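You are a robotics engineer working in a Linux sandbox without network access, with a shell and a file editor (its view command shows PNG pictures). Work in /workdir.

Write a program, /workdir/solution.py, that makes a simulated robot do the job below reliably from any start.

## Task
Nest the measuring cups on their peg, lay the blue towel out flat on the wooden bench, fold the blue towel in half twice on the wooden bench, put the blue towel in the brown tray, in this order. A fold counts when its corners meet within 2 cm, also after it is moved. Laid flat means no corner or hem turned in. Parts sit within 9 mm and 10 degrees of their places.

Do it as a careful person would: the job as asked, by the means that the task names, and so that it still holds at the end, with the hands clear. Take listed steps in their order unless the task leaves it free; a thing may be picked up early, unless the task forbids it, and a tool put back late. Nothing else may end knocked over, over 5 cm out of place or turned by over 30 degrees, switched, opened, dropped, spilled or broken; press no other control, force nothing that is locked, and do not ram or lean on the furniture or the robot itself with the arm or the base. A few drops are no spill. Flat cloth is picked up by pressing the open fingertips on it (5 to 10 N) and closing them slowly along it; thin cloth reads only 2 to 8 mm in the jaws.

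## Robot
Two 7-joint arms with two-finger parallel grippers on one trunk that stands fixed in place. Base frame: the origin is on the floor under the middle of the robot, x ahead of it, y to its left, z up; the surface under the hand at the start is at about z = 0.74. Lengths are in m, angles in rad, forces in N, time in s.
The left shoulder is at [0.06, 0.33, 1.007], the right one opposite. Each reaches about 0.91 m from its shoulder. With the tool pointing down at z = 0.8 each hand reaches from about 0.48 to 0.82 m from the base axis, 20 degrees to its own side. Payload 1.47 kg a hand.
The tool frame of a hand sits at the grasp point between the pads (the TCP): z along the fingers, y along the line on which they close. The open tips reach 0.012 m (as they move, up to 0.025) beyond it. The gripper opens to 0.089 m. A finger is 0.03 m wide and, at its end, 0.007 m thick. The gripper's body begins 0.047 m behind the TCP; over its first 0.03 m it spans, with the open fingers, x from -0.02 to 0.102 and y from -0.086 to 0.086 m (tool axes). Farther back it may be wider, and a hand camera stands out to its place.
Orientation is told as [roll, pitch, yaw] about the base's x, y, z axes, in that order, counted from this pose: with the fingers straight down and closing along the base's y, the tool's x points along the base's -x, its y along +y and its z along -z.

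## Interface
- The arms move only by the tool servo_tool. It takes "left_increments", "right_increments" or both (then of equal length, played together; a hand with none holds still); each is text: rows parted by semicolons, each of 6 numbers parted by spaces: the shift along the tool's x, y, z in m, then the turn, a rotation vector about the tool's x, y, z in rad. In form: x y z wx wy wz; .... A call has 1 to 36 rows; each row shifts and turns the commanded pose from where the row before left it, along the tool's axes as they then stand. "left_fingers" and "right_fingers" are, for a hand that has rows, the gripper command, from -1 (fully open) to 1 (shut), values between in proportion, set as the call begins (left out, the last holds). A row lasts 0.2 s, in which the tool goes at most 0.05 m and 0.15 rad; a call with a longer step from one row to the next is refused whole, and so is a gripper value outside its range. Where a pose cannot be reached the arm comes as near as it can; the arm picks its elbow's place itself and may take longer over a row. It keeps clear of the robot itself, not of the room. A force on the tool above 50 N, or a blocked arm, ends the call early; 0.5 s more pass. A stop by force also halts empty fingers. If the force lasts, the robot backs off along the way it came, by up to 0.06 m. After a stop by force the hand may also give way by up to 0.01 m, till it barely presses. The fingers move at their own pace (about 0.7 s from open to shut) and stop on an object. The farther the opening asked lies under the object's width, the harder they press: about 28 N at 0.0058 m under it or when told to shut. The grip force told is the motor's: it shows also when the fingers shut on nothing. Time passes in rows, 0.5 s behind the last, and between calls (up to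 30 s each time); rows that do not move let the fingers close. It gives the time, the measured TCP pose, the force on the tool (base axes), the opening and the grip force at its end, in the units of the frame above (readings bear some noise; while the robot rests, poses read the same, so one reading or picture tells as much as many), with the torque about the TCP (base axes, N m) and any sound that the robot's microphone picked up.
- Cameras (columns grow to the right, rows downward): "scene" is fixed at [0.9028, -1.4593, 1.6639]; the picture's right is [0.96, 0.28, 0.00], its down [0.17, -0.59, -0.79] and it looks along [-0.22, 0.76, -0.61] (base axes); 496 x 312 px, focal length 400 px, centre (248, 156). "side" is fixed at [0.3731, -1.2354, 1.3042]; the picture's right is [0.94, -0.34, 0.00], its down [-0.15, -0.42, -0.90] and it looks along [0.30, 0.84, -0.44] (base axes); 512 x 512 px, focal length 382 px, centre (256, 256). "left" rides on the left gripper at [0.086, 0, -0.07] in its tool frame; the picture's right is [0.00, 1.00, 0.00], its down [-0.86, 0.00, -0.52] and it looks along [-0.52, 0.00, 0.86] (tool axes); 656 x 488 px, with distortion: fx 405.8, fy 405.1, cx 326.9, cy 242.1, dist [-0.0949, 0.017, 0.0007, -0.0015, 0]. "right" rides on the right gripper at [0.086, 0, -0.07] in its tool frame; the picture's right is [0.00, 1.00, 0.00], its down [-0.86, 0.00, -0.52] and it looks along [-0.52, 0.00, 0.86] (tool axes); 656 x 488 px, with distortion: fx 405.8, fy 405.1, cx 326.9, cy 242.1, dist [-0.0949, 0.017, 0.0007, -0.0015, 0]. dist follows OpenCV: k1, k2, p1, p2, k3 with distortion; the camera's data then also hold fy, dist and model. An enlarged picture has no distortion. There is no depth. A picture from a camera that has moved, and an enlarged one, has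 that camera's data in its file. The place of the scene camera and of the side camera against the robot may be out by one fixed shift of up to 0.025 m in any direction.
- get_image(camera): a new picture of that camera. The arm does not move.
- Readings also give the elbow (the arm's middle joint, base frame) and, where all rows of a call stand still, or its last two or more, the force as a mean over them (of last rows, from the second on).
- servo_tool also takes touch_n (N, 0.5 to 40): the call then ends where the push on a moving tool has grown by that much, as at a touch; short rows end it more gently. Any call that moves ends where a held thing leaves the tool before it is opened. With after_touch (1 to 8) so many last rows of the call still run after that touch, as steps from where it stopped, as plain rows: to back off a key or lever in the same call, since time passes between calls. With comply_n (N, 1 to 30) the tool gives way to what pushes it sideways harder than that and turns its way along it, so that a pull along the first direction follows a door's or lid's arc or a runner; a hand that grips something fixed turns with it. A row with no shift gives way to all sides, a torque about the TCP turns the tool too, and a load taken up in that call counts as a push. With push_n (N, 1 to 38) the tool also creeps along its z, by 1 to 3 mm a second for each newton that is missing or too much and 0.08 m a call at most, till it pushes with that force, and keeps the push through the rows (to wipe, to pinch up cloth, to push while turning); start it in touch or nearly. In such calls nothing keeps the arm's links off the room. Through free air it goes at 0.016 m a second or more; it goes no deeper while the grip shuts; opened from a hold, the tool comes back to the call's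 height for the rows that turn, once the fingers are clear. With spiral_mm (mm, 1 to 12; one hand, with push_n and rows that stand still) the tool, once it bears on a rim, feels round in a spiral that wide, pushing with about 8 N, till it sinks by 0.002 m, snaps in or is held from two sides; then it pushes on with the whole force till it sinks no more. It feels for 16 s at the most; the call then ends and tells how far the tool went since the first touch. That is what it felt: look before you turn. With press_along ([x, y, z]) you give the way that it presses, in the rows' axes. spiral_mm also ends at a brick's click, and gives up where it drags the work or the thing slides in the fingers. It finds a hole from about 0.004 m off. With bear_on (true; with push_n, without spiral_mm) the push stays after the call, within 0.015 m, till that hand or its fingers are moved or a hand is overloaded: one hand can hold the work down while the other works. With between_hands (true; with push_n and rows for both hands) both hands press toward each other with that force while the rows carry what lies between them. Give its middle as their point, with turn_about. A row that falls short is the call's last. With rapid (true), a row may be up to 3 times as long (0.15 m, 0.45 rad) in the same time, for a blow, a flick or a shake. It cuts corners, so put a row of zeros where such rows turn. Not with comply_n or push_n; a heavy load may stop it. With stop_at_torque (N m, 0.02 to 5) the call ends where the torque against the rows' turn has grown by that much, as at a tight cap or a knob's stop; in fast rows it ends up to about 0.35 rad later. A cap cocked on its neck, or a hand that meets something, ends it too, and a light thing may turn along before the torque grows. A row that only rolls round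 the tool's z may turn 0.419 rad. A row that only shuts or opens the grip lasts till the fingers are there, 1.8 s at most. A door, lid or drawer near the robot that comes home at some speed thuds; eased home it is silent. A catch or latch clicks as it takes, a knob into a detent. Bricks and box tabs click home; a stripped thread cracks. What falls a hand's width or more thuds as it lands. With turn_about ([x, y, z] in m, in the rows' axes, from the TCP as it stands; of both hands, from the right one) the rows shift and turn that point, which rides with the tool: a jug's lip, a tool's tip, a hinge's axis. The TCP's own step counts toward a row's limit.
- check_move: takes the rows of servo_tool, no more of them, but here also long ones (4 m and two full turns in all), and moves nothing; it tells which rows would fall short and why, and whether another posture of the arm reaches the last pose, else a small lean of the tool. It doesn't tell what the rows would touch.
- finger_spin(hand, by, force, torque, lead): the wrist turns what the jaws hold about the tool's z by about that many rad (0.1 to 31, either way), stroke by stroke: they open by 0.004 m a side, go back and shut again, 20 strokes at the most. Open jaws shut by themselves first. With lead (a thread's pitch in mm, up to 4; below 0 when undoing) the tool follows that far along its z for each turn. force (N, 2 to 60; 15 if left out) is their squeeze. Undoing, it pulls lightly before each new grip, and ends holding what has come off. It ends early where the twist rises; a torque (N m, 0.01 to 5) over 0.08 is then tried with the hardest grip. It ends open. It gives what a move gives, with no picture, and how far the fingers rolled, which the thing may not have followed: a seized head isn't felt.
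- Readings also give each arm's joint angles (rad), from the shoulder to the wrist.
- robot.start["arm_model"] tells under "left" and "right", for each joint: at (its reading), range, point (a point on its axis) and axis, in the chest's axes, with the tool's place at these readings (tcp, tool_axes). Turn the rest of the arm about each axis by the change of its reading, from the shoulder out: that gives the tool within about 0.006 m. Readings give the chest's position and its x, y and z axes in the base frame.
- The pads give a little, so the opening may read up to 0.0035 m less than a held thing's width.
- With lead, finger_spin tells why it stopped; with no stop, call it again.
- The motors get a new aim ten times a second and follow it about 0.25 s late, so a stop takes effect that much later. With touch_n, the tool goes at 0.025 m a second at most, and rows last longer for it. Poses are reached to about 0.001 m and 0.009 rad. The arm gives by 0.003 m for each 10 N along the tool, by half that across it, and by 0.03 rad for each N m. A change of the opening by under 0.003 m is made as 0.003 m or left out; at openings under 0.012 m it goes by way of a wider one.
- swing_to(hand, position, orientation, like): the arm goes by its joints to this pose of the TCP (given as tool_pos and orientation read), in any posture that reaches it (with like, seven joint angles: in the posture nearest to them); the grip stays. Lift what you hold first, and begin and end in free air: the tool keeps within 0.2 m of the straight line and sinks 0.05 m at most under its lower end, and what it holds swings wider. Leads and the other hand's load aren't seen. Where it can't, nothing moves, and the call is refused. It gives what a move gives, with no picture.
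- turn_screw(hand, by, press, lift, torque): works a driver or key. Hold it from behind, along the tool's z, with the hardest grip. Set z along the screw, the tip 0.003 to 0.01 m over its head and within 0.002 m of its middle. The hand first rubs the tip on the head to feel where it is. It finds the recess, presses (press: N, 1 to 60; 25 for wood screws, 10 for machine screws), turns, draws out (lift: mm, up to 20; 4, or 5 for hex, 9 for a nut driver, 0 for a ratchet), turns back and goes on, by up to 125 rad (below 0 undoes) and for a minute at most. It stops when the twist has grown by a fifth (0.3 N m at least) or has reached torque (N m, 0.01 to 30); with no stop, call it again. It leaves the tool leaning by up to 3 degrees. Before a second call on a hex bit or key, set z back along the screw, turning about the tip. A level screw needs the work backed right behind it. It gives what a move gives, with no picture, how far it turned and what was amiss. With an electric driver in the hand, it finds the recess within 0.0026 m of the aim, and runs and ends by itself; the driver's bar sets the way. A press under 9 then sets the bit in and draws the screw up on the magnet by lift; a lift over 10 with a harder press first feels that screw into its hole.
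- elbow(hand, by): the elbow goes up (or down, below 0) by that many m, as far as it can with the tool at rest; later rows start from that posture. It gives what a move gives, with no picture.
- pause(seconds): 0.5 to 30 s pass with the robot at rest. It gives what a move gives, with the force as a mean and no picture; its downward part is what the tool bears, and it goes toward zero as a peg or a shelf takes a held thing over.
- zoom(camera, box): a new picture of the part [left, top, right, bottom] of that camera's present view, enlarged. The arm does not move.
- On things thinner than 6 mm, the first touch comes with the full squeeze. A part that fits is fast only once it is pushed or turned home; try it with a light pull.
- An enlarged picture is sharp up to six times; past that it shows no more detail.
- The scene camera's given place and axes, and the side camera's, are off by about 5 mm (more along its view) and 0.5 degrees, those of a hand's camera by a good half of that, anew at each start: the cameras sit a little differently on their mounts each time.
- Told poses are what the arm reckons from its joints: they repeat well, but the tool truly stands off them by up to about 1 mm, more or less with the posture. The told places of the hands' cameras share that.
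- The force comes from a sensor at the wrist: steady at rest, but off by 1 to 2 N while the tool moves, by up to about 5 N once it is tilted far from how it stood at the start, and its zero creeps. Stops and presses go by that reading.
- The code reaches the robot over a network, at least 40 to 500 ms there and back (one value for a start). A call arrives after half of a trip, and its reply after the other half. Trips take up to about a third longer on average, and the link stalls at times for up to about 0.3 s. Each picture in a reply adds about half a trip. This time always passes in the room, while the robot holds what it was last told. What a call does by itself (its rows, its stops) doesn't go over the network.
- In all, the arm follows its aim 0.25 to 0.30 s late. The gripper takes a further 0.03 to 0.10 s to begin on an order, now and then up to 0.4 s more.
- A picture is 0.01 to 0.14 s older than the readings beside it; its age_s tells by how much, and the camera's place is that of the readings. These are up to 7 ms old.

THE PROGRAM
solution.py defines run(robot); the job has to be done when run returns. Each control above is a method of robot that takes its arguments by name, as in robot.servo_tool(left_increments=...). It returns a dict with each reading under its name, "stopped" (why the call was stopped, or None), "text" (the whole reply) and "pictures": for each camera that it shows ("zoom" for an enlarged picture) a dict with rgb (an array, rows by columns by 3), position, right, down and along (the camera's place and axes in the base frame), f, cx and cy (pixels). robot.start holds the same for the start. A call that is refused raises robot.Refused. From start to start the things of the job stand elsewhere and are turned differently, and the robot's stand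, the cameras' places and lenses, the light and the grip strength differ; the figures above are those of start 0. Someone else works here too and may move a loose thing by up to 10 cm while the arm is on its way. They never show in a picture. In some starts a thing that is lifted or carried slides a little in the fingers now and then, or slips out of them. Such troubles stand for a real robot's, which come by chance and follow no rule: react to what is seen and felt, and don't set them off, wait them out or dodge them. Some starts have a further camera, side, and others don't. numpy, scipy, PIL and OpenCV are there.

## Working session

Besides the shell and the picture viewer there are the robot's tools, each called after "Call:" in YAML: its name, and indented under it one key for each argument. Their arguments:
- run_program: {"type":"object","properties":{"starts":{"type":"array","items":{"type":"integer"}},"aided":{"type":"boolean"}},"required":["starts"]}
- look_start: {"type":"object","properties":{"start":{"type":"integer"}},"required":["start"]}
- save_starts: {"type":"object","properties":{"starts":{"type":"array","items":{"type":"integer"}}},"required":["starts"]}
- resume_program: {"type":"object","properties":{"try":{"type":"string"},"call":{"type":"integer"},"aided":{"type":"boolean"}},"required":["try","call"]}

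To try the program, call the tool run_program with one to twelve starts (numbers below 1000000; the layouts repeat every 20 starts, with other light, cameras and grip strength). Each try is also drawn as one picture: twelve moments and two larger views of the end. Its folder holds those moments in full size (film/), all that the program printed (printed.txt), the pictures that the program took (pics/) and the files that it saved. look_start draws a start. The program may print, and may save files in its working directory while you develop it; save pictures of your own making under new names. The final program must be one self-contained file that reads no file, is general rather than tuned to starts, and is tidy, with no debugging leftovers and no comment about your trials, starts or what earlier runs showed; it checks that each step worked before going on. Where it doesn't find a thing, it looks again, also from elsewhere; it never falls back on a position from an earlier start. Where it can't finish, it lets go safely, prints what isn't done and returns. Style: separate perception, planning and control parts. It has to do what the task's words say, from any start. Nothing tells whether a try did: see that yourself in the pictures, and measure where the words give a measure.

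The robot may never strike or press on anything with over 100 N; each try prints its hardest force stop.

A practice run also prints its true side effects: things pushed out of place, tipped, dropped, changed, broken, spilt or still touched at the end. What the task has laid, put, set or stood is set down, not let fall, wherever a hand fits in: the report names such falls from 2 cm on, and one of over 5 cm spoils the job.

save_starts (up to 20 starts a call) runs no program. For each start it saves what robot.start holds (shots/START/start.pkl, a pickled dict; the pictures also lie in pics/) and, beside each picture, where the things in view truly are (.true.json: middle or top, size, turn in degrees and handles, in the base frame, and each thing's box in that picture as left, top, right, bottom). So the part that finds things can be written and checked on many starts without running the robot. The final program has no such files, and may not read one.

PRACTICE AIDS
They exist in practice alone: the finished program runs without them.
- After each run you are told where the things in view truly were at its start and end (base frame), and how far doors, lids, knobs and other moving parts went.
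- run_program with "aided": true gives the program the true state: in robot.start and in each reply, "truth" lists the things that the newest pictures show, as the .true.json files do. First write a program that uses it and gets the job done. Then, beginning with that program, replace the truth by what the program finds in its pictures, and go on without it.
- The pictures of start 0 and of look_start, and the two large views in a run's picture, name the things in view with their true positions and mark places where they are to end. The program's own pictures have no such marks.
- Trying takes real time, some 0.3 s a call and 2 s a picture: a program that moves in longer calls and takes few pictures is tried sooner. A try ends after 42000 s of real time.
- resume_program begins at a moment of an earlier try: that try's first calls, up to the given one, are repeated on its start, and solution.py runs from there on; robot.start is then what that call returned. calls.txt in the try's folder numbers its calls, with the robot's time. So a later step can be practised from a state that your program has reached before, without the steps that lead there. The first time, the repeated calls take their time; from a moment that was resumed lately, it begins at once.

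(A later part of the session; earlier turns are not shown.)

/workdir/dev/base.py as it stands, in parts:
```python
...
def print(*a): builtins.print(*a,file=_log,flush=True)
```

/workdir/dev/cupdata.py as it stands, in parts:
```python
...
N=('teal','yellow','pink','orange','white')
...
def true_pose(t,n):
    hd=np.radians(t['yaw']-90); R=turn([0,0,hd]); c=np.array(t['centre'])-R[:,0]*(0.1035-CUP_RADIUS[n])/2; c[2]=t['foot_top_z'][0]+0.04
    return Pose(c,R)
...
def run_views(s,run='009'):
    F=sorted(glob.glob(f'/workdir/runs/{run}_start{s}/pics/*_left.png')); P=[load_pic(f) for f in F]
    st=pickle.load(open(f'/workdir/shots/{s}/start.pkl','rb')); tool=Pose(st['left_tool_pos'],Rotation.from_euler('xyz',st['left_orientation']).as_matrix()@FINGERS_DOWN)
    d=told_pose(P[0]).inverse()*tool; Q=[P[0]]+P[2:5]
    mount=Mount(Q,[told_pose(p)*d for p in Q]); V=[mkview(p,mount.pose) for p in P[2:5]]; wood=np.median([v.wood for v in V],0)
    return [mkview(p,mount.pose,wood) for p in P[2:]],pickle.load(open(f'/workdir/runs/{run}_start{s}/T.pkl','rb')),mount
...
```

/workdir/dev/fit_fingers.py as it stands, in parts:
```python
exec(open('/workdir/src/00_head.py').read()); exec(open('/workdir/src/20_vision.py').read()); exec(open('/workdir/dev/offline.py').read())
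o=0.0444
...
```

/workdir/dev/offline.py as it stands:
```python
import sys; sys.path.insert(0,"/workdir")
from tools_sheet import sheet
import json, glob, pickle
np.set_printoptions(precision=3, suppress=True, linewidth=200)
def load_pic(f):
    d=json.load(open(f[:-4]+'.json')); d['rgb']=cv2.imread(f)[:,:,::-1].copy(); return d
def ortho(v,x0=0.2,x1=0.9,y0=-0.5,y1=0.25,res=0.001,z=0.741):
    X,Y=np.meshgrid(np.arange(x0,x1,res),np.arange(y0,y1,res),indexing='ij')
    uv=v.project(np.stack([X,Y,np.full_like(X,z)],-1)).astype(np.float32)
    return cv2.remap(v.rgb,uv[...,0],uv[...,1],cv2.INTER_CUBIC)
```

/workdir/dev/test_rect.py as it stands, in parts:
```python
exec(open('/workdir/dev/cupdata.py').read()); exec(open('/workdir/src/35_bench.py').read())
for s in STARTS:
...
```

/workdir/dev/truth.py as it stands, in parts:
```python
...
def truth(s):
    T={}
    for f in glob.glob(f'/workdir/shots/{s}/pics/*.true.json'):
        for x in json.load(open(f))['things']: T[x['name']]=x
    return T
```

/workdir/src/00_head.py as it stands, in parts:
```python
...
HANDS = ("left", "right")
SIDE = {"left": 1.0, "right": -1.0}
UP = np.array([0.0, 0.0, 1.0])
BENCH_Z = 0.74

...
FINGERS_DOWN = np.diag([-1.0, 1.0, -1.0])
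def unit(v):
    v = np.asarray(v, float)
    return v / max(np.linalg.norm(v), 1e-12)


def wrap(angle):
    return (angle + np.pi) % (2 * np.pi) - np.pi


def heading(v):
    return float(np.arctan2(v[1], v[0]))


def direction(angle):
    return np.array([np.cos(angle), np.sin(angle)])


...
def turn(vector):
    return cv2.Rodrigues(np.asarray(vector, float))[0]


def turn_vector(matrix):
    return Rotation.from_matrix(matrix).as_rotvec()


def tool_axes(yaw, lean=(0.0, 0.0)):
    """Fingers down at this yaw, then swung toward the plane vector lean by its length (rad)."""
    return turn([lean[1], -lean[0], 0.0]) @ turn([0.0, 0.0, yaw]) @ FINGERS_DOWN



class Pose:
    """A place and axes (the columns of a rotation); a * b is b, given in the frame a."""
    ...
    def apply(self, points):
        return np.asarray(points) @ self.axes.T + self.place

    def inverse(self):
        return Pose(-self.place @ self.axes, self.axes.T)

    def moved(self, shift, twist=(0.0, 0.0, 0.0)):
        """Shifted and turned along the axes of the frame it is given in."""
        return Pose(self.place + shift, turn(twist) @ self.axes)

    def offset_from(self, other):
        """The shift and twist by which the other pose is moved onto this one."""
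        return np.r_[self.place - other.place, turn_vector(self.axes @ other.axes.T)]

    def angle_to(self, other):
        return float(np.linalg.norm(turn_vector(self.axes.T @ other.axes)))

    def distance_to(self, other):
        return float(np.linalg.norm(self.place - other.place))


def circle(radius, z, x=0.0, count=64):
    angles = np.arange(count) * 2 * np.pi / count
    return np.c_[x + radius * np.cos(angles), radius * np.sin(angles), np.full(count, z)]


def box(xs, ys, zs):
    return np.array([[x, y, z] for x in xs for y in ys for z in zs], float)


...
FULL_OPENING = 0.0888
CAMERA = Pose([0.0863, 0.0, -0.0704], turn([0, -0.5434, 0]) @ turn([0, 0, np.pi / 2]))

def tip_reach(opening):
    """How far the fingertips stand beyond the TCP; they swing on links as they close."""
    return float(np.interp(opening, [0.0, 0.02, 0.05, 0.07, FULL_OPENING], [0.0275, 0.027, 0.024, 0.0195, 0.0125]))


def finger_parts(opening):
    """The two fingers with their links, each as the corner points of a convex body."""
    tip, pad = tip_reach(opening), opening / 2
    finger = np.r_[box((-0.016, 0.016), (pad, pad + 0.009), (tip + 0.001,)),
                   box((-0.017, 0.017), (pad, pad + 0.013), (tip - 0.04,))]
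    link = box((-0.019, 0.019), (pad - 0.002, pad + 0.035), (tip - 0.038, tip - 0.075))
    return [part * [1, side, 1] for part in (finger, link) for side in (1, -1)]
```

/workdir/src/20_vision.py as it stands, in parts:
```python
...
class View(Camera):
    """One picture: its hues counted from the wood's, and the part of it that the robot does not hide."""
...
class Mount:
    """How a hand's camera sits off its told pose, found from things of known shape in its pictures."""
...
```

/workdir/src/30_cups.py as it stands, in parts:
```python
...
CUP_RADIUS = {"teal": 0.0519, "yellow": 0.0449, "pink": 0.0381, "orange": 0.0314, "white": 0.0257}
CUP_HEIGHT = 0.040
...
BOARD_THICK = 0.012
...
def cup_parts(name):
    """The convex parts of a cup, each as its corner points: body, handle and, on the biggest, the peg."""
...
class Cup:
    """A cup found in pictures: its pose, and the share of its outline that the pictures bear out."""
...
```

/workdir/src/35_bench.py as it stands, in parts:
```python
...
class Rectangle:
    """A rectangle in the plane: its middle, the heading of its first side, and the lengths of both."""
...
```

```bash
cd /workdir; cat > src/50_control.py <<'E'


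# ----------------------------------------------------------------------------
# Control: arms and cameras
# ----------------------------------------------------------------------------
class Arms:
    """Moves the hands along paths given in the base frame."""

    ROW_SHIFT, ROW_TURN, ROWS = 0.048, 0.145, 36

    def __init__(self, robot):
        self.robot = robot
        self.state = robot.start
        self.model = {hand: Kinematics(robot.start, hand) for hand in HANDS}

    def pose(self, hand):
        axes = Rotation.from_euler("xyz", self.state[hand + "_orientation"]).as_matrix() @ FINGERS_DOWN
        return Pose(self.state[hand + "_tool_pos"], axes)

    def place(self, hand):
        return np.array(self.state[hand + "_tool_pos"])

    def joints(self, hand):
        return np.array(self.state[hand + "_joint angles"])

    def force(self, hand):
        return np.array(self.state[hand + "_contact_force"])

    def opening(self, hand):
        return self.state[hand + "_opening"]

    def is_at(self, hand, pose):
        return self.pose(hand).distance_to(pose) < 0.008 and self.pose(hand).angle_to(pose) < 0.04

    def _servo(self, rows, openings, options):
        arguments = dict(options)
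        for hand, hand_rows in rows.items():
            arguments[hand + "_increments"] = "; ".join(" ".join(f"{v:.6f}" for v in row) for row in hand_rows)
            if hand in openings:
                arguments[hand + "_fingers"] = float(np.clip(1 - 2 * openings[hand] / FULL_OPENING, -1, 1))
        self.state = self.robot.servo_tool(**arguments)
        return not self.state["stopped"]

    def follow(self, paths, speed=0.24, openings=None, **options):
        """Runs the hands together through their lists of poses; False if the robot stopped early."""
        poses = {hand: self.pose(hand) for hand in paths}
        rows = {hand: [] for hand in paths}
        row_shift, row_turn = min(0.2 * speed, self.ROW_SHIFT), min(0.03 + speed, self.ROW_TURN)
        for goals in zip(*paths.values()):
            legs = {hand: (goal.place - poses[hand].place, turn_vector(poses[hand].axes.T @ goal.axes))
                    for hand, goal in zip(paths, goals)}
            count = max(max(np.linalg.norm(shift) / row_shift, np.linalg.norm(twist) / row_turn)
                        for shift, twist in legs.values())
            count = max(1, int(np.ceil(count - 1e-6)))
            for (hand, (shift, twist)), goal in zip(legs.items(), goals):
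                for k in range(count):
                    axes = poses[hand].axes @ turn(twist * k / count)
                    rows[hand].append(np.r_[axes.T @ shift, twist] / count)
                poses[hand] = goal
        total = len(next(iter(rows.values())))
        return all(self._servo({hand: r[first:first + self.ROWS] for hand, r in rows.items()}, openings or {}, options)
                   for first in range(0, total, self.ROWS))

    def move(self, hand, pose, opening=None, **options):
        """A straight move of one hand."""
        return self.follow({hand: [pose]}, openings=None if opening is None else {hand: opening}, **options)

    def shift(self, shifts, **options):
        """Shifts each hand by its vector, keeping its axes."""
        return self.follow({hand: [self.pose(hand).moved(by)] for hand, by in shifts.items()}, **options)

    def grip(self, openings, rows=1, **options):
        """Sets the fingers while the hands stand still."""
        return self._servo({hand: [np.zeros(6)] * rows for hand in openings}, openings, options)

    def pause(self, seconds):
        self.state = self.robot.pause(seconds=seconds)

    def travel(self, goals, openings=None, speed=0.24):
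        """Takes the hands through free air to their poses; True if all arrive."""
        paths = {hand: self.model[hand].route(self.joints(hand), self.pose(hand), goal) for hand, goal in goals.items()}
        self.follow(paths, speed=speed, openings=openings)
        return all(self.is_at(hand, goal) for hand, goal in goals.items())

    def swing(self, hand, pose):
        """Goes by the joints into the natural posture for a pose; False where the robot refuses."""
        joints = self.model[hand].posture(pose)
        like = {} if joints is None else {"like": [float(q) for q in np.clip(joints, -3.0, 3.0)]}
        angles = Rotation.from_matrix(pose.axes @ FINGERS_DOWN).as_euler("xyz")
        try:
            self.state = self.robot.swing_to(hand=hand, position=[float(v) for v in pose.place],
                                             orientation=[float(v) for v in angles], **like)
        except self.robot.Refused:
            return False
        return self.is_at(hand, pose)

    def reach(self, hand, pose, opening=None, speed=0.24):
        """Takes one hand through free air to a pose, by its joints if the straight way fails."""
        return self.travel({hand: pose}, None if opening is None else {hand: opening}, speed) or self.swing(hand, pose)


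class Eyes:
    """Takes pictures with the hands' cameras and keeps what is known about each camera."""

    def __init__(self, arms):
        self.arms, self.mounts, self.wood = arms, {}, {}

    def shoot(self, hand):
        """A raw picture, with the hand's pose and the parts of the robot that may show in it."""
        picture = self.arms.robot.get_image(camera=hand)["pictures"][hand]
        tool, other = self.arms.pose(hand), OTHER[hand]
        hiding = [tool.apply(part) for part in finger_parts(self.arms.opening(hand))]
        hiding += [self.arms.pose(other).apply(part) for part in hand_parts(self.arms.opening(other))]
        balls = self.arms.model[other].balls(self.arms.joints(other))
        hiding += [ball + ARM_RADIUS * BALL for ball in balls]
        ahead = [part for part in hiding if ((part - picture["position"]) @ picture["along"]).min() > 0.01]
        return picture, tool, ahead

    def calibrate(self, hand, shots):
        """Finds a camera's mount and colour cast from shots with open fingers; gives their views."""
        self.mounts[hand] = Mount([shot[0] for shot in shots], [shot[1] for shot in shots])
        self.wood[hand] = np.median([View(picture, hiding=hiding).wood for picture, _, hiding in shots], 0)
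        return [self.view(hand, shot) for shot in shots]

    def view(self, hand, shot):
        return View(shot[0], self.mounts[hand].pose, self.wood[hand], shot[2])

    def look(self, hand):
        return self.view(hand, self.shoot(hand))
E
cat > src/40_plan.py <<'E'


# ----------------------------------------------------------------------------
# Planning: reach
# ----------------------------------------------------------------------------
class Kinematics:
    """Forward and inverse kinematics of one arm, from the model that the robot tells."""

    def __init__(self, start, hand):
        model = start["arm_model"][hand]
        chest = np.array(start["chest position"])
        self.side = SIDE[hand]
        self.zero = np.array(model["at"])
        self.limits = np.array(model["range"])
        self.points = np.array(model["point"]) + chest
        self.axes = np.array([unit(a) for a in model["axis"]])
        self.tool = Pose(np.array(model["tcp"]) + chest, np.array(model["tool_axes"]).T)
        self.shoulder = self.points[0]

    def forward(self, joints):
        """The tool's pose, and each joint's place and axis."""
        rot, shift, points, axes = np.eye(3), np.zeros(3), [], []
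        for point, axis, angle in zip(self.points, self.axes, joints - self.zero):
            points.append(rot @ point + shift)
            axes.append(rot @ axis)
            step = turn(axis * angle)
            shift = shift + rot @ (point - step @ point)
            rot = rot @ step
        return Pose(shift, rot) * self.tool, np.array(points), np.array(axes)

    def balls(self, joints):
        """The middles of a chain of balls that stands for the arm, from the shoulder to the flange."""
        tool, points, _ = self.forward(joints)
        chain = [points[0], points[2], points[3], points[4], points[6] - 0.09 * tool.axes[:, 2], points[6]]
        return np.concatenate([np.linspace(a, b, int(np.linalg.norm(b - a) / 0.05) + 2)[1:]
                               for a, b in zip(chain[:-1], chain[1:])])

    def solve(self, pose, seed):
        joints = np.array(seed, float)
        for _ in range(30):
            tool, points, joint_axes = self.forward(joints)
            error = pose.offset_from(tool) * [1, 1, 1, 0.3, 0.3, 0.3]
            if np.linalg.norm(error) < 5e-4:
                return joints
            jacobian = np.r_[np.cross(joint_axes, tool.place - points).T, 0.3 * joint_axes.T]
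            step = jacobian.T @ np.linalg.solve(jacobian @ jacobian.T + 1e-4 * np.eye(6), error)
            joints = joints + step * min(1.0, 0.4 / np.abs(step).max())
            joints[:6] = np.clip(joints[:6], self.limits[:6, 0] + 0.05, self.limits[:6, 1] - 0.05)
        return None

    def azimuth(self, place):
        return heading(place[:2] - self.shoulder[:2])

    def posture(self, pose):
        """Joint angles with the elbow up and the last joint unwound, or None out of reach."""
        seed = np.array([-self.side * self.azimuth(pose.apply([0, 0, -0.25])), 0.2, 0.0, 1.8, 0.0, 1.2, 0.0])
        seed[6] = -self.side * heading(self.forward(seed)[0].axes.T @ pose.axes[:, 0])
        joints = self.solve(pose, seed)
        if joints is not None:
            joints[6] = wrap(joints[6])
        return joints

    def strain(self, pose):
        """How awkward a pose is: under 1 is well in reach, infinite is out of it."""
        joints = self.posture(pose)
        if joints is None:
            return np.inf
        return max(abs(joints[6]) / 2.75, (1.5 - joints[3]) / 0.85, (joints[3] - 1.5) / 1.4)

    def route(self, joints, start, goal):
        """Poses along the straight way to a goal, turning the way that keeps the wrist off its stop."""
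        def along(share):
            return Pose(start.place + share * (goal.place - start.place),
                        turn(share * swing) @ start.axes @ turn([0, 0, share * roll]))

        cross = np.cross(start.axes[:, 2], goal.axes[:, 2])
        swing = unit(cross) * np.arctan2(np.linalg.norm(cross), start.axes[:, 2] @ goal.axes[:, 2])
        roll = heading((turn(swing) @ start.axes).T @ goal.axes[:, 0])
        for share in (0.25, 0.5, 0.75, 1.0):
            step = self.solve(along(share), joints)
            joints = joints if step is None else step
        natural = self.posture(goal)
        if natural is not None:
            roll -= self.side * 2 * np.pi * round((natural[6] - joints[6]) / (2 * np.pi))
        return [along(share) for share in (1 / 3, 2 / 3, 1.0)]


def viewpoint(axes, target, distance):
    """The pose with these axes from which the hand's camera sees a target clear above the fingers."""
    return Pose(target - distance * axes @ CAMERA.axes @ unit([0, -0.17, 1]) - axes @ CAMERA.place, axes)


def plan_view(model, target, distance, around=0.0, lean=0.0):
    """A viewpoint with the camera turned so far around from the far side, leaning outward as reach demands."""
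    azimuth = model.azimuth(target)
    for tried in np.arange(lean, 1.25, 0.1):
        pose = viewpoint(tool_axes(azimuth + np.pi + around, tried * direction(azimuth)), target, distance)
        if model.strain(pose) < 0.95:
            return pose
    return viewpoint(tool_axes(azimuth + np.pi, 0.4 * direction(azimuth)), target, distance)


def rest_pose(hand):
    return Pose([0.36, 0.40 * SIDE[hand], 1.08], tool_axes(np.pi))
E
cat > src/42_plan_cups.py <<'E'


# ----------------------------------------------------------------------------
# Planning: cups
# ----------------------------------------------------------------------------
NEST_STEP = 0.004
CUP_OPENING, CUP_SQUEEZE = 0.042, 0.013


def box_gap(points, low, high):
    beyond = np.maximum(np.subtract(low, points), np.subtract(points, high))
    return np.linalg.norm(np.maximum(beyond, 0), axis=-1) + np.minimum(beyond.max(-1), 0)


def cup_gap(cup, points, handle=True):
    """How far each point lies from a cup, its body taken as solid."""
    local = cup.pose.inverse().apply(points)
    radial = np.c_[np.hypot(local[:, 0], local[:, 1]), local[:, 2]]
    gaps = box_gap(radial, (-1, -CUP_HEIGHT), (CUP_RADIUS[cup.name], 0))
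    for part in cup_parts(cup.name)[1:] if handle else []:
        gaps = np.minimum(gaps, box_gap(local, part.min(0), part.max(0)))
    return gaps


def room_at(points, cups, board):
    """The least gap between these points and the bench, the board and the cups."""
    gaps = [points[:, 2] - BENCH_Z] + [cup_gap(cup, points) for cup in cups]
    if board is not None:
        gaps.append(np.maximum(board.gap(points), points[:, 2] - BENCH_Z - BOARD_THICK))
    return min(gap.min() for gap in gaps)


@lru_cache(maxsize=None)
def hand_points(opening):
    """Points all over the hand, closer together on the fingers."""
    shares = np.linspace(0, 1, 6)[:, None, None, None]
    return np.unique(np.concatenate([(shares * part[:, None] + (1 - shares) * part[None]).reshape(-1, 3)
                                     for part in hand_parts(opening)]).round(4), axis=0)


def handle_grasps(name):
    """Poses of the tool in a cup's frame for holding its handle by the edges, each with its drawback."""
    for along in np.linspace(CUP_RADIUS[name] + 0.021, 0.082, 4):
        for yaw in (0.0, np.pi):
            for pitch in (0.0, 0.2, -0.2, 0.4, -0.4):
                for depth in (0.009, 0.0065):
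                    axes = tool_axes(yaw, (pitch, 0.0))
                    tips = np.array([along, 0.0, 0.008 * abs(pitch) - depth])
                    yield (Pose(tips - tip_reach(0.02) * axes[:, 2], axes),
                           1.5 * abs(pitch) + 200 * (0.009 - depth) + 4 * abs(along - 0.068))


def plan_cup_grasp(model, cup, others, board, goal):
    """The best hold on a cup's handle from which the cup can also be brought to the goal, or None."""
    rated = []
    for grasp, drawback in handle_grasps(cup.name):
        points = (cup.pose * grasp).apply(hand_points(CUP_OPENING))
        room = min(room_at(points, others, board), cup_gap(cup, points, handle=False).min() + 0.002)
        if room > 0.0005:
            rated.append((drawback + 150 * max(0.006 - room, 0), grasp))
    best, least = None, np.inf
    for drawback, grasp in sorted(rated, key=lambda entry: entry[0]):
        if drawback >= least:
            break
        strain = max(model.strain(cup.pose * grasp), model.strain(goal * grasp))
        cost = drawback + 0.2 * strain + 8 * max(strain - 0.97, 0)
        if cost < least:
            best, least = grasp, cost
    return best
E
python3 - <<'E'
p='/workdir/src/00_head.py'; s=open(p).read()
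s=s.replace('SIDE = {"left": 1.0, "right": -1.0}\n','SIDE = {"left": 1.0, "right": -1.0}\nOTHER = {"left": "right", "right": "left"}\n')
s+='''

def hand_parts(opening):
    """The fingers, the gripper's body and the camera with its stalk."""
    return finger_parts(opening) + [box((-0.04, 0.04), (-0.066, 0.066), (-0.06, -0.15)),
                                    np.r_[box((0.066, 0.106), (-0.022, 0.022), (-0.052, -0.088)),
                                          box((0.03,), (-0.01, 0.01), (-0.115, -0.13))]]
'''
s=s.replace('''CAMERA = Pose(''','''ARM_RADIUS = 0.06
BALL = np.r_[circle(1.08, 0.0, count=8), circle(0.76, 0.76, count=8), circle(0.76, -0.76, count=8), [UP, -UP]]
CAMERA = Pose(''')
open(p,'w').write(s)
E
git -C /workdir init -q 2>/dev/null; rm -rf .git; mv src/10_control.py dev/old_control.py
cat > dev/test_grasp.py <<'E'
exec(open('/workdir/dev/cupdata.py').read())
for f in ('35_bench','40_plan','42_plan_cups'): exec(open(f'/workdir/src/{f}.py').read())
sys.path.insert(0,'/workdir/dev'); from truth import truth
for s in range(20):
    st=pickle.load(open(f'/workdir/shots/{s}/start.pkl','rb')); K=Kinematics(st,'left'); T={k.split()[0]:v for k,v in truth(s).items()}
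    C={n:Cup(n,true_pose(T[n],n)) for n in N}
    for n in N:
        if T[n]['tilt']: C[n].pose.place[2]=0.792
    board=Rectangle(T['cup']['centre'],np.radians(T['cup']['yaw']+90),BOARD_SIZE); o=[]; t=time.time()
    for k,n in enumerate(N[1:]):
        goal=C['teal'].pose.moved([0,0,0.004*(k+1)+0.006]); g=plan_cup_grasp(K,C[n],[C[m] for m in N if m!=n and (m=='teal' or N.index(m)>k+1)],board,goal)
        if g is None: o.append('NONE'); continue
        q1,q2=K.posture(C[n].pose*g),K.posture(goal*g)
        o.append('%s x%.0f p%+.1f %s q4 %.2f %.2f q7 %+.1f %+.1f'%(n[0],g.place[0]*1000,g.axes[0,2],'B' if g.axes[0,0]<0 else 'H',q1[3],q2[3],q1[6],q2[6]))
    print(s,' | '.join(o),'%.1f'%(time.time()-t))
E
python3 dev/test_grasp.py
```

```text
0 y x66 p+0.0 B q4 2.80 2.59 q7 -0.5 +0.4 | p x67 p+0.0 B q4 1.96 2.59 q7 -1.4 +0.4 | o x72 p+0.0 B q4 1.07 2.60 q7 +2.0 +0.4 | w x70 p+0.0 H q4 1.43 2.59 q7 +0.2 -2.7 0.3
1 y x61 p+0.2 B q4 2.80 2.68 q7 +0.5 +0.2 | p x59 p+0.0 B q4 2.26 2.84 q7 -1.1 +0.2 | o x62 p+0.0 B q4 0.96 2.85 q7 -2.2 +0.2 | w x58 p+0.0 B q4 2.13 2.83 q7 -1.2 +0.2 0.3
2 y x66 p+0.0 H q4 2.80 2.88 q7 +1.0 -2.6 | p x59 p+0.0 H q4 2.34 2.86 q7 +1.8 -2.6 | o x52 p+0.0 B q4 1.81 2.84 q7 +2.2 +0.5 | w x58 p+0.0 H q4 2.00 2.85 q7 +0.5 -2.6 0.3
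3 y x66 p+0.0 H q4 2.20 2.45 q7 +0.0 -1.2 | p x67 p+0.0 H q4 2.19 2.45 q7 +1.7 -1.2 | o x62 p+0.0 H q4 0.85 2.45 q7 -0.1 -1.2 | w x70 p+0.0 H q4 1.58 2.44 q7 -1.1 -1.2 0.3
4 y x66 p+0.0 H q4 2.65 2.76 q7 +0.6 -1.5 | p x67 p+0.0 B q4 2.28 2.75 q7 -1.6 +1.6 | o x72 p+0.0 H q4 1.34 2.75 q7 -0.6 -1.5 | w x70 p+0.0 B q4 1.72 2.75 q7 -2.2 +1.6 0.3
5 y x66 p+0.0 B q4 2.49 2.76 q7 -2.0 +1.5 | p x67 p+0.0 B q4 2.28 2.76 q7 -1.7 +1.5 | o x72 p+0.0 H q4 1.09 2.75 q7 -0.2 -1.6 | w x70 p+0.0 H q4 1.81 2.75 q7 +0.1 -1.6 0.3
6 y x61 p+0.2 B q4 2.80 2.79 q7 -2.3 +0.1 | p x61 p+0.2 B q4 2.33 2.79 q7 -1.2 +0.2 | o x72 p+0.0 H q4 1.19 2.99 q7 -0.2 -2.9 | w x65 p+0.2 B q4 1.93 2.79 q7 -1.3 +0.2 0.8
7 y x71 p+0.0 H q4 2.87 2.88 q7 -0.2 -2.6 | p x59 p+0.0 H q4 2.33 2.85 q7 +1.8 -2.6 | o x62 p+0.0 H q4 1.51 2.85 q7 -1.4 -2.6 | w x58 p+0.0 H q4 2.01 2.84 q7 -0.2 -2.6 0.3
8 y x71 p+0.0 H q4 2.74 2.85 q7 +0.2 -2.9 | p x67 p+0.0 B q4 2.25 2.83 q7 -1.4 +0.3 | o x72 p+0.0 H q4 0.68 2.85 q7 -0.0 -2.9 | w x53 p+0.2 B q4 2.16 2.61 q7 -2.7 +0.2 0.7
9 y x61 p+0.2 B q4 2.78 2.84 q7 -0.4 +0.6 | p x61 p+0.2 B q4 2.28 2.84 q7 -1.2 +0.6 | o x67 p+0.2 H q4 1.73 2.85 q7 -0.2 -2.5 | w x65 p+0.2 B q4 2.18 2.84 q7 -1.3 +0.6 0.5
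10 y x93 p-0.4 H q4 3.01 2.31 q7 +0.7 -0.5 | p x67 p+0.0 H q4 2.38 2.67 q7 +1.7 -0.8 | o x72 p+0.0 H q4 1.58 2.65 q7 +1.2 -0.8 | w x70 p+0.0 H q4 2.48 2.65 q7 +1.2 -0.8 0.7
11 y x71 p+0.0 H q4 2.67 2.87 q7 +0.1 -2.9 | p x67 p+0.0 B q4 2.12 2.85 q7 +1.3 +0.2 | o x62 p+0.0 B q4 1.16 2.83 q7 +2.4 +0.2 | w x70 p+0.0 B q4 1.97 2.85 q7 +2.6 +0.2 0.5
12 y x55 p+0.4 B q4 2.84 2.56 q7 -0.7 +0.2 | p x61 p+0.2 B q4 2.31 2.75 q7 -1.2 +0.2 | o x52 p+0.0 B q4 1.24 2.88 q7 -2.7 +0.3 | w x47 p+0.0 B q4 2.33 2.86 q7 -1.6 +0.3 0.6
13 y x61 p+0.2 B q4 2.86 2.63 q7 -0.8 +0.4 | p x67 p+0.0 B q4 2.32 2.79 q7 -1.3 +0.6 | o x72 p+0.0 H q4 1.18 2.81 q7 -0.4 -2.5 | w x70 p+0.0 H q4 1.71 2.80 q7 -0.1 -2.5 0.4
14 y x61 p+0.2 B q4 2.66 2.82 q7 -0.3 +0.3 | p x61 p+0.2 B q4 2.25 2.82 q7 -1.3 +0.3 | o x52 p+0.0 H q4 1.23 2.95 q7 +0.1 -2.7 | w x65 p+0.2 B q4 1.83 2.82 q7 +2.6 +0.3 0.8
15 y x66 p+0.0 H q4 2.86 2.90 q7 +2.0 -2.7 | p x59 p+0.0 B q4 2.31 2.88 q7 -0.8 +0.4 | o x62 p+0.0 H q4 1.24 2.88 q7 +0.4 -2.7 | w x47 p+0.0 B q4 2.09 2.83 q7 -2.2 +0.4 0.4
16 y x66 p+0.0 H q4 2.75 2.78 q7 -0.1 -2.6 | p x67 p+0.0 B q4 2.22 2.77 q7 -1.4 +0.5 | o x72 p+0.0 B q4 1.68 2.79 q7 -0.5 +0.5 | w x70 p+0.0 H q4 2.11 2.78 q7 +0.4 -2.6 0.3
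17 y x66 p+0.0 B q4 2.89 2.90 q7 -2.1 +0.4 | p x59 p+0.0 B q4 2.32 2.87 q7 -1.4 +0.4 | o x52 p+0.0 B q4 1.38 2.85 q7 -2.4 +0.4 | w x70 p+0.0 H q4 2.08 2.90 q7 +0.3 -2.7 0.4
18 y x61 p+0.2 B q4 2.81 2.76 q7 -0.8 +0.3 | p x61 p+0.2 B q4 2.33 2.76 q7 -1.1 +0.3 | o x52 p+0.0 H q4 1.22 2.89 q7 -0.0 -2.7 | w x47 p+0.0 B q4 1.98 2.87 q7 -2.4 +0.4 0.5
19 y x66 p+0.0 B q4 2.61 2.82 q7 -2.1 -0.3 | p x67 p+0.0 B q4 2.19 2.82 q7 -1.4 -0.3 | o x72 p+0.0 B q4 1.53 2.83 q7 +1.5 -0.3 | w x70 p+0.0 B q4 1.98 2.82 q7 -2.0 -0.3 0.3
```

```bash
cd /workdir; ls; ls src runs; wc -l src/*; cat mk.sh; cat src/00_head.py
```

```text
__pycache__
dev
mk.sh
pics
runs
shots
show.py
solution.py
src
start0
tmp
tools_sheet.py
runs:
002_start0
003_start0
003_start1
003_start2
003_start3
003_start4
003_start5
004_start0
004_start1
004_start3
005_start0
005_start1
005_start2
005_start5
005_start6
005_start8
006_start0
006_start12
006_start2
006_start5
006_start6
006_start7
007_start1
008_start0
008_start9
009_start1
009_start10
009_start11
009_start14
009_start15
009_start16
009_start18
009_start19
009_start3
009_start4
009_start6
009_start9

src:
00_head.py
20_vision.py
30_cups.py
35_bench.py
40_plan.py
42_plan_cups.py
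50_control.py
  126 src/00_head.py
  244 src/20_vision.py
  203 src/30_cups.py
   79 src/35_bench.py
  104 src/40_plan.py
   69 src/42_plan_cups.py
  129 src/50_control.py
  954 total
#!/bin/bash
cd /workdir; cat "$@" > solution.py; python3 -m py_compile solution.py && date
"""Nest the measuring cups, lay the towel flat, fold it twice and put it in the tray."""
from functools import lru_cache

import cv2
import numpy as np
from scipy.spatial.transform import Rotation

HANDS = ("left", "right")
SIDE = {"left": 1.0, "right": -1.0}
OTHER = {"left": "right", "right": "left"}
UP = np.array([0.0, 0.0, 1.0])
BENCH_Z = 0.74

# ----------------------------------------------------------------------------
# Geometry
# ----------------------------------------------------------------------------
FINGERS_DOWN = np.diag([-1.0, 1.0, -1.0])


def unit(v):
    v = np.asarray(v, float)
    return v / max(np.linalg.norm(v), 1e-12)


def wrap(angle):
    return (angle + np.pi) % (2 * np.pi) - np.pi


def heading(v):
    return float(np.arctan2(v[1], v[0]))


def direction(angle):
    return np.array([np.cos(angle), np.sin(angle)])


def normal(v):
    """The plane vector turned a quarter turn counterclockwise."""
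    return np.array([-v[1], v[0]])


def at_height(xy, z):
    return np.array([xy[0], xy[1], z])


def turn(vector):
    return cv2.Rodrigues(np.asarray(vector, float))[0]


def turn_vector(matrix):
    return Rotation.from_matrix(matrix).as_rotvec()


def tool_axes(yaw, lean=(0.0, 0.0)):
    """Fingers down at this yaw, then swung toward the plane vector lean by its length (rad)."""
    return turn([lean[1], -lean[0], 0.0]) @ turn([0.0, 0.0, yaw]) @ FINGERS_DOWN



class Pose:
    """A place and axes (the columns of a rotation); a * b is b, given in the frame a."""

    def __init__(self, place=(0.0, 0.0, 0.0), axes=np.eye(3)):
        self.place, self.axes = np.array(place, float), np.array(axes, float)

    def __mul__(self, other):
        return Pose(self.apply(other.place), self.axes @ other.axes)

    def apply(self, points):
        return np.asarray(points) @ self.axes.T + self.place

    def inverse(self):
        return Pose(-self.place @ self.axes, self.axes.T)

    def moved(self, shift, twist=(0.0, 0.0, 0.0)):
        """Shifted and turned along the axes of the frame it is given in."""
        return Pose(self.place + shift, turn(twist) @ self.axes)

    def offset_from(self, other):
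        """The shift and twist by which the other pose is moved onto this one."""
        return np.r_[self.place - other.place, turn_vector(self.axes @ other.axes.T)]

    def angle_to(self, other):
        return float(np.linalg.norm(turn_vector(self.axes.T @ other.axes)))

    def distance_to(self, other):
        return float(np.linalg.norm(self.place - other.place))


def circle(radius, z, x=0.0, count=64):
    angles = np.arange(count) * 2 * np.pi / count
    return np.c_[x + radius * np.cos(angles), radius * np.sin(angles), np.full(count, z)]


def box(xs, ys, zs):
    return np.array([[x, y, z] for x in xs for y in ys for z in zs], float)


# ----------------------------------------------------------------------------
# The hand, in its tool frame
# ----------------------------------------------------------------------------
FULL_OPENING = 0.0888
ARM_RADIUS = 0.06
BALL = np.r_[circle(1.08, 0.0, count=8), circle(0.76, 0.76, count=8), circle(0.76, -0.76, count=8), [UP, -UP]]
CAMERA = Pose([0.0863, 0.0, -0.0704], turn([0, -0.5434, 0]) @ turn([0, 0, np.pi / 2]))


def tip_reach(opening):
    """How far the fingertips stand beyond the TCP; they swing on links as they close."""
    return float(np.interp(opening, [0.0, 0.02, 0.05, 0.07, FULL_OPENING], [0.0275, 0.027, 0.024, 0.0195, 0.0125]))


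def finger_parts(opening):
    """The two fingers with their links, each as the corner points of a convex body."""
    tip, pad = tip_reach(opening), opening / 2
    finger = np.r_[box((-0.016, 0.016), (pad, pad + 0.009), (tip + 0.001,)),
                   box((-0.017, 0.017), (pad, pad + 0.013), (tip - 0.04,))]
    link = box((-0.019, 0.019), (pad - 0.002, pad + 0.035), (tip - 0.038, tip - 0.075))
    return [part * [1, side, 1] for part in (finger, link) for side in (1, -1)]


def hand_parts(opening):
    """The fingers, the gripper's body and the camera with its stalk."""
    return finger_parts(opening) + [box((-0.04, 0.04), (-0.066, 0.066), (-0.06, -0.15)),
                                    np.r_[box((0.066, 0.106), (-0.022, 0.022), (-0.052, -0.088)),
                                          box((0.03,), (-0.01, 0.01), (-0.115, -0.13))]]
```

```bash
cd /workdir; cat src/20_vision.py
```

```text
# ----------------------------------------------------------------------------
# Perception: pictures and colours
# ----------------------------------------------------------------------------
# Each colour is a line in the plane of log(red / green) and log(blue / green), counted from the bench's wood.
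SHADES = {
    "wood": [(-0.04, 0.12), (0.02, -0.14)],
    "grey": [(-0.30, 0.45), (-0.285, 0.41)],
    "white": [(-0.21, 0.36), (-0.12, 0.22)],
    "teal": [(-0.5, 0.39), (-2.0, 0.24)],
    "yellow": [(-0.04, -0.28), (0.16, -2.0)],
    "pink": [(0.0, 0.44), (1.2, 0.65)],
    "orange": [(0.2, 0.0), (0.3, -0.4), (0.9, -2.0)],
    "brown": [(0.1, 0.2), (0.16, 0.1)],
    "blue": [(-0.38, 0.62), (-0.8, 0.95)],
}
SHADE_STEP, SHADE_SPAN = 0.01, 2.0


@lru_cache(maxsize=None)
def shade_distances(name):
    """For every hue of the table, how far it lies from this colour's line."""
    steps = np.arange(-SHADE_SPAN, SHADE_SPAN, SHADE_STEP)
    hues, line = np.dstack(np.meshgrid(steps, steps)), np.array(SHADES[name])
    distances = []
    for a, b in zip(line[:-1], line[1:]):
        share = np.clip((hues - a) @ (b - a) / ((b - a) @ (b - a)), 0, 1)
        distances.append(np.linalg.norm(hues - a - share[..., None] * (b - a), axis=-1))
    return np.min(distances, 0).astype(np.float32)


@lru_cache(maxsize=None)
def shade_table(names):
    """For every hue of the table, from 0 to 1, how much nearer it is to one of these colours than to the rest."""
    own = np.min([shade_distances(name) for name in names], 0)
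    rest = np.min([shade_distances(name) for name in SHADES if name not in names], 0)
    return np.clip(0.5 + 1.0 * (rest - own) / (rest + own + 0.01), 0, 1)


def sample(image, pixels):
    """The image's values at a table of pixels."""
    return cv2.remap(image, pixels.astype(np.float32), None, cv2.INTER_LINEAR, borderMode=cv2.BORDER_REPLICATE)


class Camera:
    """A lens at a pose, whose axes are the picture's right, its down and the way it looks."""

    def __init__(self, picture, pose):
        self.pose = pose
        self.focal = np.array([picture["f"], picture.get("fy", picture["f"])])
        self.centre = np.array([picture["cx"], picture["cy"]]) - 0.5
        self.dist = np.array(picture.get("dist", np.zeros(5)), float)
        self.size = np.array(picture["rgb"].shape[1::-1])

    def _distort(self, ideal):
        k1, k2, p1, p2, k3 = self.dist
        x, y = ideal[..., 0], ideal[..., 1]
        r2 = np.minimum(x * x + y * y, 2.0)
        gain = 1 + r2 * (k1 + r2 * (k2 + r2 * k3))
        return np.stack([x * gain + 2 * p1 * x * y + p2 * (r2 + 2 * x * x),
                         y * gain + 2 * p2 * x * y + p1 * (r2 + 2 * y * y)], -1)

    def flatten(self, points):
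        """Points as an ideal camera of focal length 1 would see them."""
        local = (np.asarray(points) - self.pose.place) @ self.pose.axes
        return local[..., :2] / np.maximum(local[..., 2:], 5e-3)

    def project(self, points):
        return self._distort(self.flatten(points)) * self.focal + self.centre

    def rays(self, pixels):
        seen = (np.asarray(pixels, float) - self.centre) / self.focal
        ideal = seen.copy()
        for _ in range(6):
            ideal += seen - self._distort(ideal)
        return np.concatenate([ideal, np.ones_like(ideal[..., :1])], -1) @ self.pose.axes.T

    def on_plane(self, pixels, z):
        rays = self.rays(pixels)
        return self.pose.place + rays * ((z - self.pose.place[2]) / np.minimum(rays[..., 2:], -1e-3))

    def paint(self, parts):
        """The mask of the pixels that these convex bodies cover."""
        mask = np.zeros(self.size[::-1], np.uint8)
        for part in parts:
            corners = np.clip(self.project(part), -5000, 5000).round().astype(np.int32)
            cv2.fillConvexPoly(mask, cv2.convexHull(corners), 1)
        return mask


def told_pose(picture):
    return Pose(picture["position"], np.array([picture["right"], picture["down"], picture["along"]]).T)


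class View(Camera):
    """One picture: its hues counted from the wood's, and the part of it that the robot does not hide."""

    def __init__(self, picture, mount=Pose(), wood=None, hiding=()):
        self.told = told_pose(picture)
        super().__init__(picture, self.told * mount)
        self.rgb = cv2.GaussianBlur(picture["rgb"].astype(np.float32), (0, 0), 0.8)
        logs = np.log(self.rgb + 4)
        self.hues = logs[..., ::2] - logs[..., 1:2]
        self.free = 1 - cv2.dilate(self.paint(hiding), np.ones((7, 7), np.uint8))
        self.wood = self._commonest_warm_hue() if wood is None else wood
        self.hues -= self.wood
        self._likeness = {}

    def _commonest_warm_hue(self):
        lit = self.rgb[..., 1] > 0.5 * np.percentile(self.rgb[..., 1], 90)
        hues = self.hues[lit & (self.free > 0) & (self.hues[..., 0] - self.hues[..., 1] > 0.25)][::5]
        if not len(hues):
            return np.array([0.19, -0.43], np.float32)
        wood = np.median(hues, 0)
        for spread in (0.25, 0.15, 0.1):
            gaps = np.linalg.norm(hues - wood, axis=1)
            wood = np.median(hues[gaps <= max(spread, gaps.min())], 0)
        return wood

    def likeness(self, *names):
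        """From 0 to 1, how much each pixel looks like one of these colours."""
        if names not in self._likeness:
            self._likeness[names] = sample(shade_table(names), (self.hues + SHADE_SPAN) / SHADE_STEP)
        return self._likeness[names]

    def shows(self, pixels):
        inside = np.all((pixels >= 2) & (pixels < self.size - 3), axis=-1)
        index = np.clip(pixels, 0, self.size - 1).astype(int)
        return inside & (self.free[index[..., 1], index[..., 0]] > 0)


# ----------------------------------------------------------------------------
# Perception: fitting a shape to the edges in pictures
# ----------------------------------------------------------------------------
def profiles(image, pixels, normals, reach, step):
    """The image's values along short lines through the pixels, and the offsets at which they are taken."""
    offsets = np.arange(-round(reach / step), round(reach / step) + 1) * step
    return sample(image, pixels[:, None] + offsets[:, None] * normals[:, None]), offsets


def peaks(strength, offsets):
    """Where each row of strength is greatest, between the samples, and how great it is there."""
    rows = np.arange(len(strength))
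    best = np.clip(strength.argmax(1), 1, len(offsets) - 2)
    before, at, after = (strength[rows, best + k] for k in (-1, 0, 1))
    part = np.clip(0.5 * (before - after) / np.minimum(before - 2 * at + after, -1e-9), -1, 1)
    return offsets[best] + part * (offsets[1] - offsets[0]), at


def normals_of(camera, points, tangents):
    along = camera.project(points + 1e-4 * tangents) - camera.project(points)
    return np.c_[along[:, 1], -along[:, 0]] / np.maximum(np.linalg.norm(along, axis=1, keepdims=True), 1e-12)


class Sighting:
    """Points of a thing, in its own frame, and the edges at which a camera sees them."""

    def __init__(self, camera, points, pixels, normals, weights):
        self.camera, self.points, self.pixels, self.normals, self.weights = camera, points, pixels, normals, weights

    def misses(self, pose):
        return ((self.camera.project(pose.apply(self.points)) - self.pixels) * self.normals).sum(1)


def least_misses(misses, weights, tolerance, values, slack):
    """The values, kept within slack of zero, that make the misses least; misses far past the tolerance count little."""
    for _ in range(3):
        miss = misses(values)
        slopes = np.array([misses(values + step) - miss for step in 1e-6 * np.eye(len(values))]).T / 1e-6
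        pull = weights / (tolerance ** 2 + miss ** 2)
        values = values - np.linalg.solve((slopes.T * pull) @ slopes + np.diag(slack ** -2.0),
                                          slopes.T @ (pull * miss) + values / slack ** 2)
    return values


def adjust(pose, sightings, tolerance, anchor, slack):
    """Moves a pose so that its points fall on the edges seen, while it keeps within slack of the anchor."""
    def misses(values):
        moved = anchor.moved(values[:3], values[3:])
        return np.concatenate([sighting.misses(moved) for sighting in sightings])

    values = least_misses(misses, np.concatenate([sighting.weights for sighting in sightings]), tolerance,
                          pose.offset_from(anchor), slack)
    return anchor.moved(values[:3], values[3:])


def finger_edges():
    """Points and tangents of the straight outlines of the open fingers; the finger lies to the tangent's left."""
    pad = FULL_OPENING / 2
    lines = [((0.0128, pad + 0.0035, 0.0132), (0.0128, pad + 0.008, 0.0132), 4),
             ((-0.011, pad, 0.0113), (0.011, pad, 0.0113), 12),
             ((-0.0149, pad, -0.019), (-0.0149, pad, 0.007), 14),
             ((0.0128, pad + 0.0089, 0.011), (0.0128, pad + 0.0089, -0.003), 8),
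             ((0.0128, pad + 0.01, -0.009), (0.0128, pad + 0.01, -0.025), 8)]
    points = np.concatenate([np.linspace(start, end, count) for start, end, count in lines])
    tangents = np.concatenate([np.tile(unit(np.subtract(end, start)), (count, 1)) for start, end, count in lines])
    return np.r_[points, points * [1, -1, 1]], np.r_[tangents, tangents * [-1, 1, -1]]


class Mount:
    """How a hand's camera sits off its told pose, found from things of known shape in its pictures."""

    SLACK = np.array([0.003, 0.003, 0.005, 0.003, 0.003, 0.003])

    def __init__(self, pictures, tools):
        """The pictures show the wide open fingers; tools are the hand's poses as they were taken."""
        grey = np.mean([picture["rgb"].mean(2) for picture in pictures], 0).astype(np.float32)
        grey, self.camera = cv2.GaussianBlur(grey, (0, 0), 0.8), Camera(pictures[0], Pose())
        points, tangents = finger_edges()
        points = np.mean([(told_pose(picture).inverse() * tool).apply(points) for picture, tool in zip(pictures, tools)], 0)
        self.error = Pose()
        for reach in (30, 22, 12, 6, 3, 2):
            pixels = self.camera.project(self.error.apply(points))
            normals = normals_of(self.camera, self.error.apply(points), tangents @ CAMERA.axes)
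            values, offsets = profiles(grey, pixels, normals, reach, 0.5)
            offset, rise = peaks(np.gradient(values, axis=1), offsets)
            weights = 0.25 * np.clip(rise / 8, 0, 1) ** 2 * (pixels[:, 1] < self.camera.size[1] - 4)
            self.fingers = Sighting(self.camera, points, pixels + offset[:, None] * normals, normals, weights)
            self.error = adjust(self.error, [self.fingers], max(0.8, reach / 6), Pose(), self.SLACK)

    @property
    def pose(self):
        return self.error.inverse()

    def refine(self, things, tolerance):
        """Fits the mount along with the poses of things, each given as (pose, anchor, slack, sightings)."""
        def poses(values):
            return [anchor.moved(part[:3], part[3:]) for anchor, part in zip(anchors, values.reshape(-1, 6))]

        def misses(values):
            error, *moved = poses(values)
            return np.concatenate([self.fingers.misses(error)] + [
                sighting.misses(sighting.camera.pose * error * sighting.camera.told.inverse() * pose)
                for pose, thing in zip(moved, things) for sighting in thing[3]])

        unknowns = [(self.error, Pose(), self.SLACK)] + [thing[:3] for thing in things]
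        anchors = [anchor for _, anchor, _ in unknowns]
        weights = [self.fingers.weights] + [0.25 * sighting.weights for thing in things for sighting in thing[3]]
        self.error, *moved = poses(least_misses(
            misses, np.concatenate(weights), tolerance,
            np.concatenate([pose.offset_from(anchor) for pose, anchor, _ in unknowns]),
            np.concatenate([slack for _, _, slack in unknowns])))
        return moved
```

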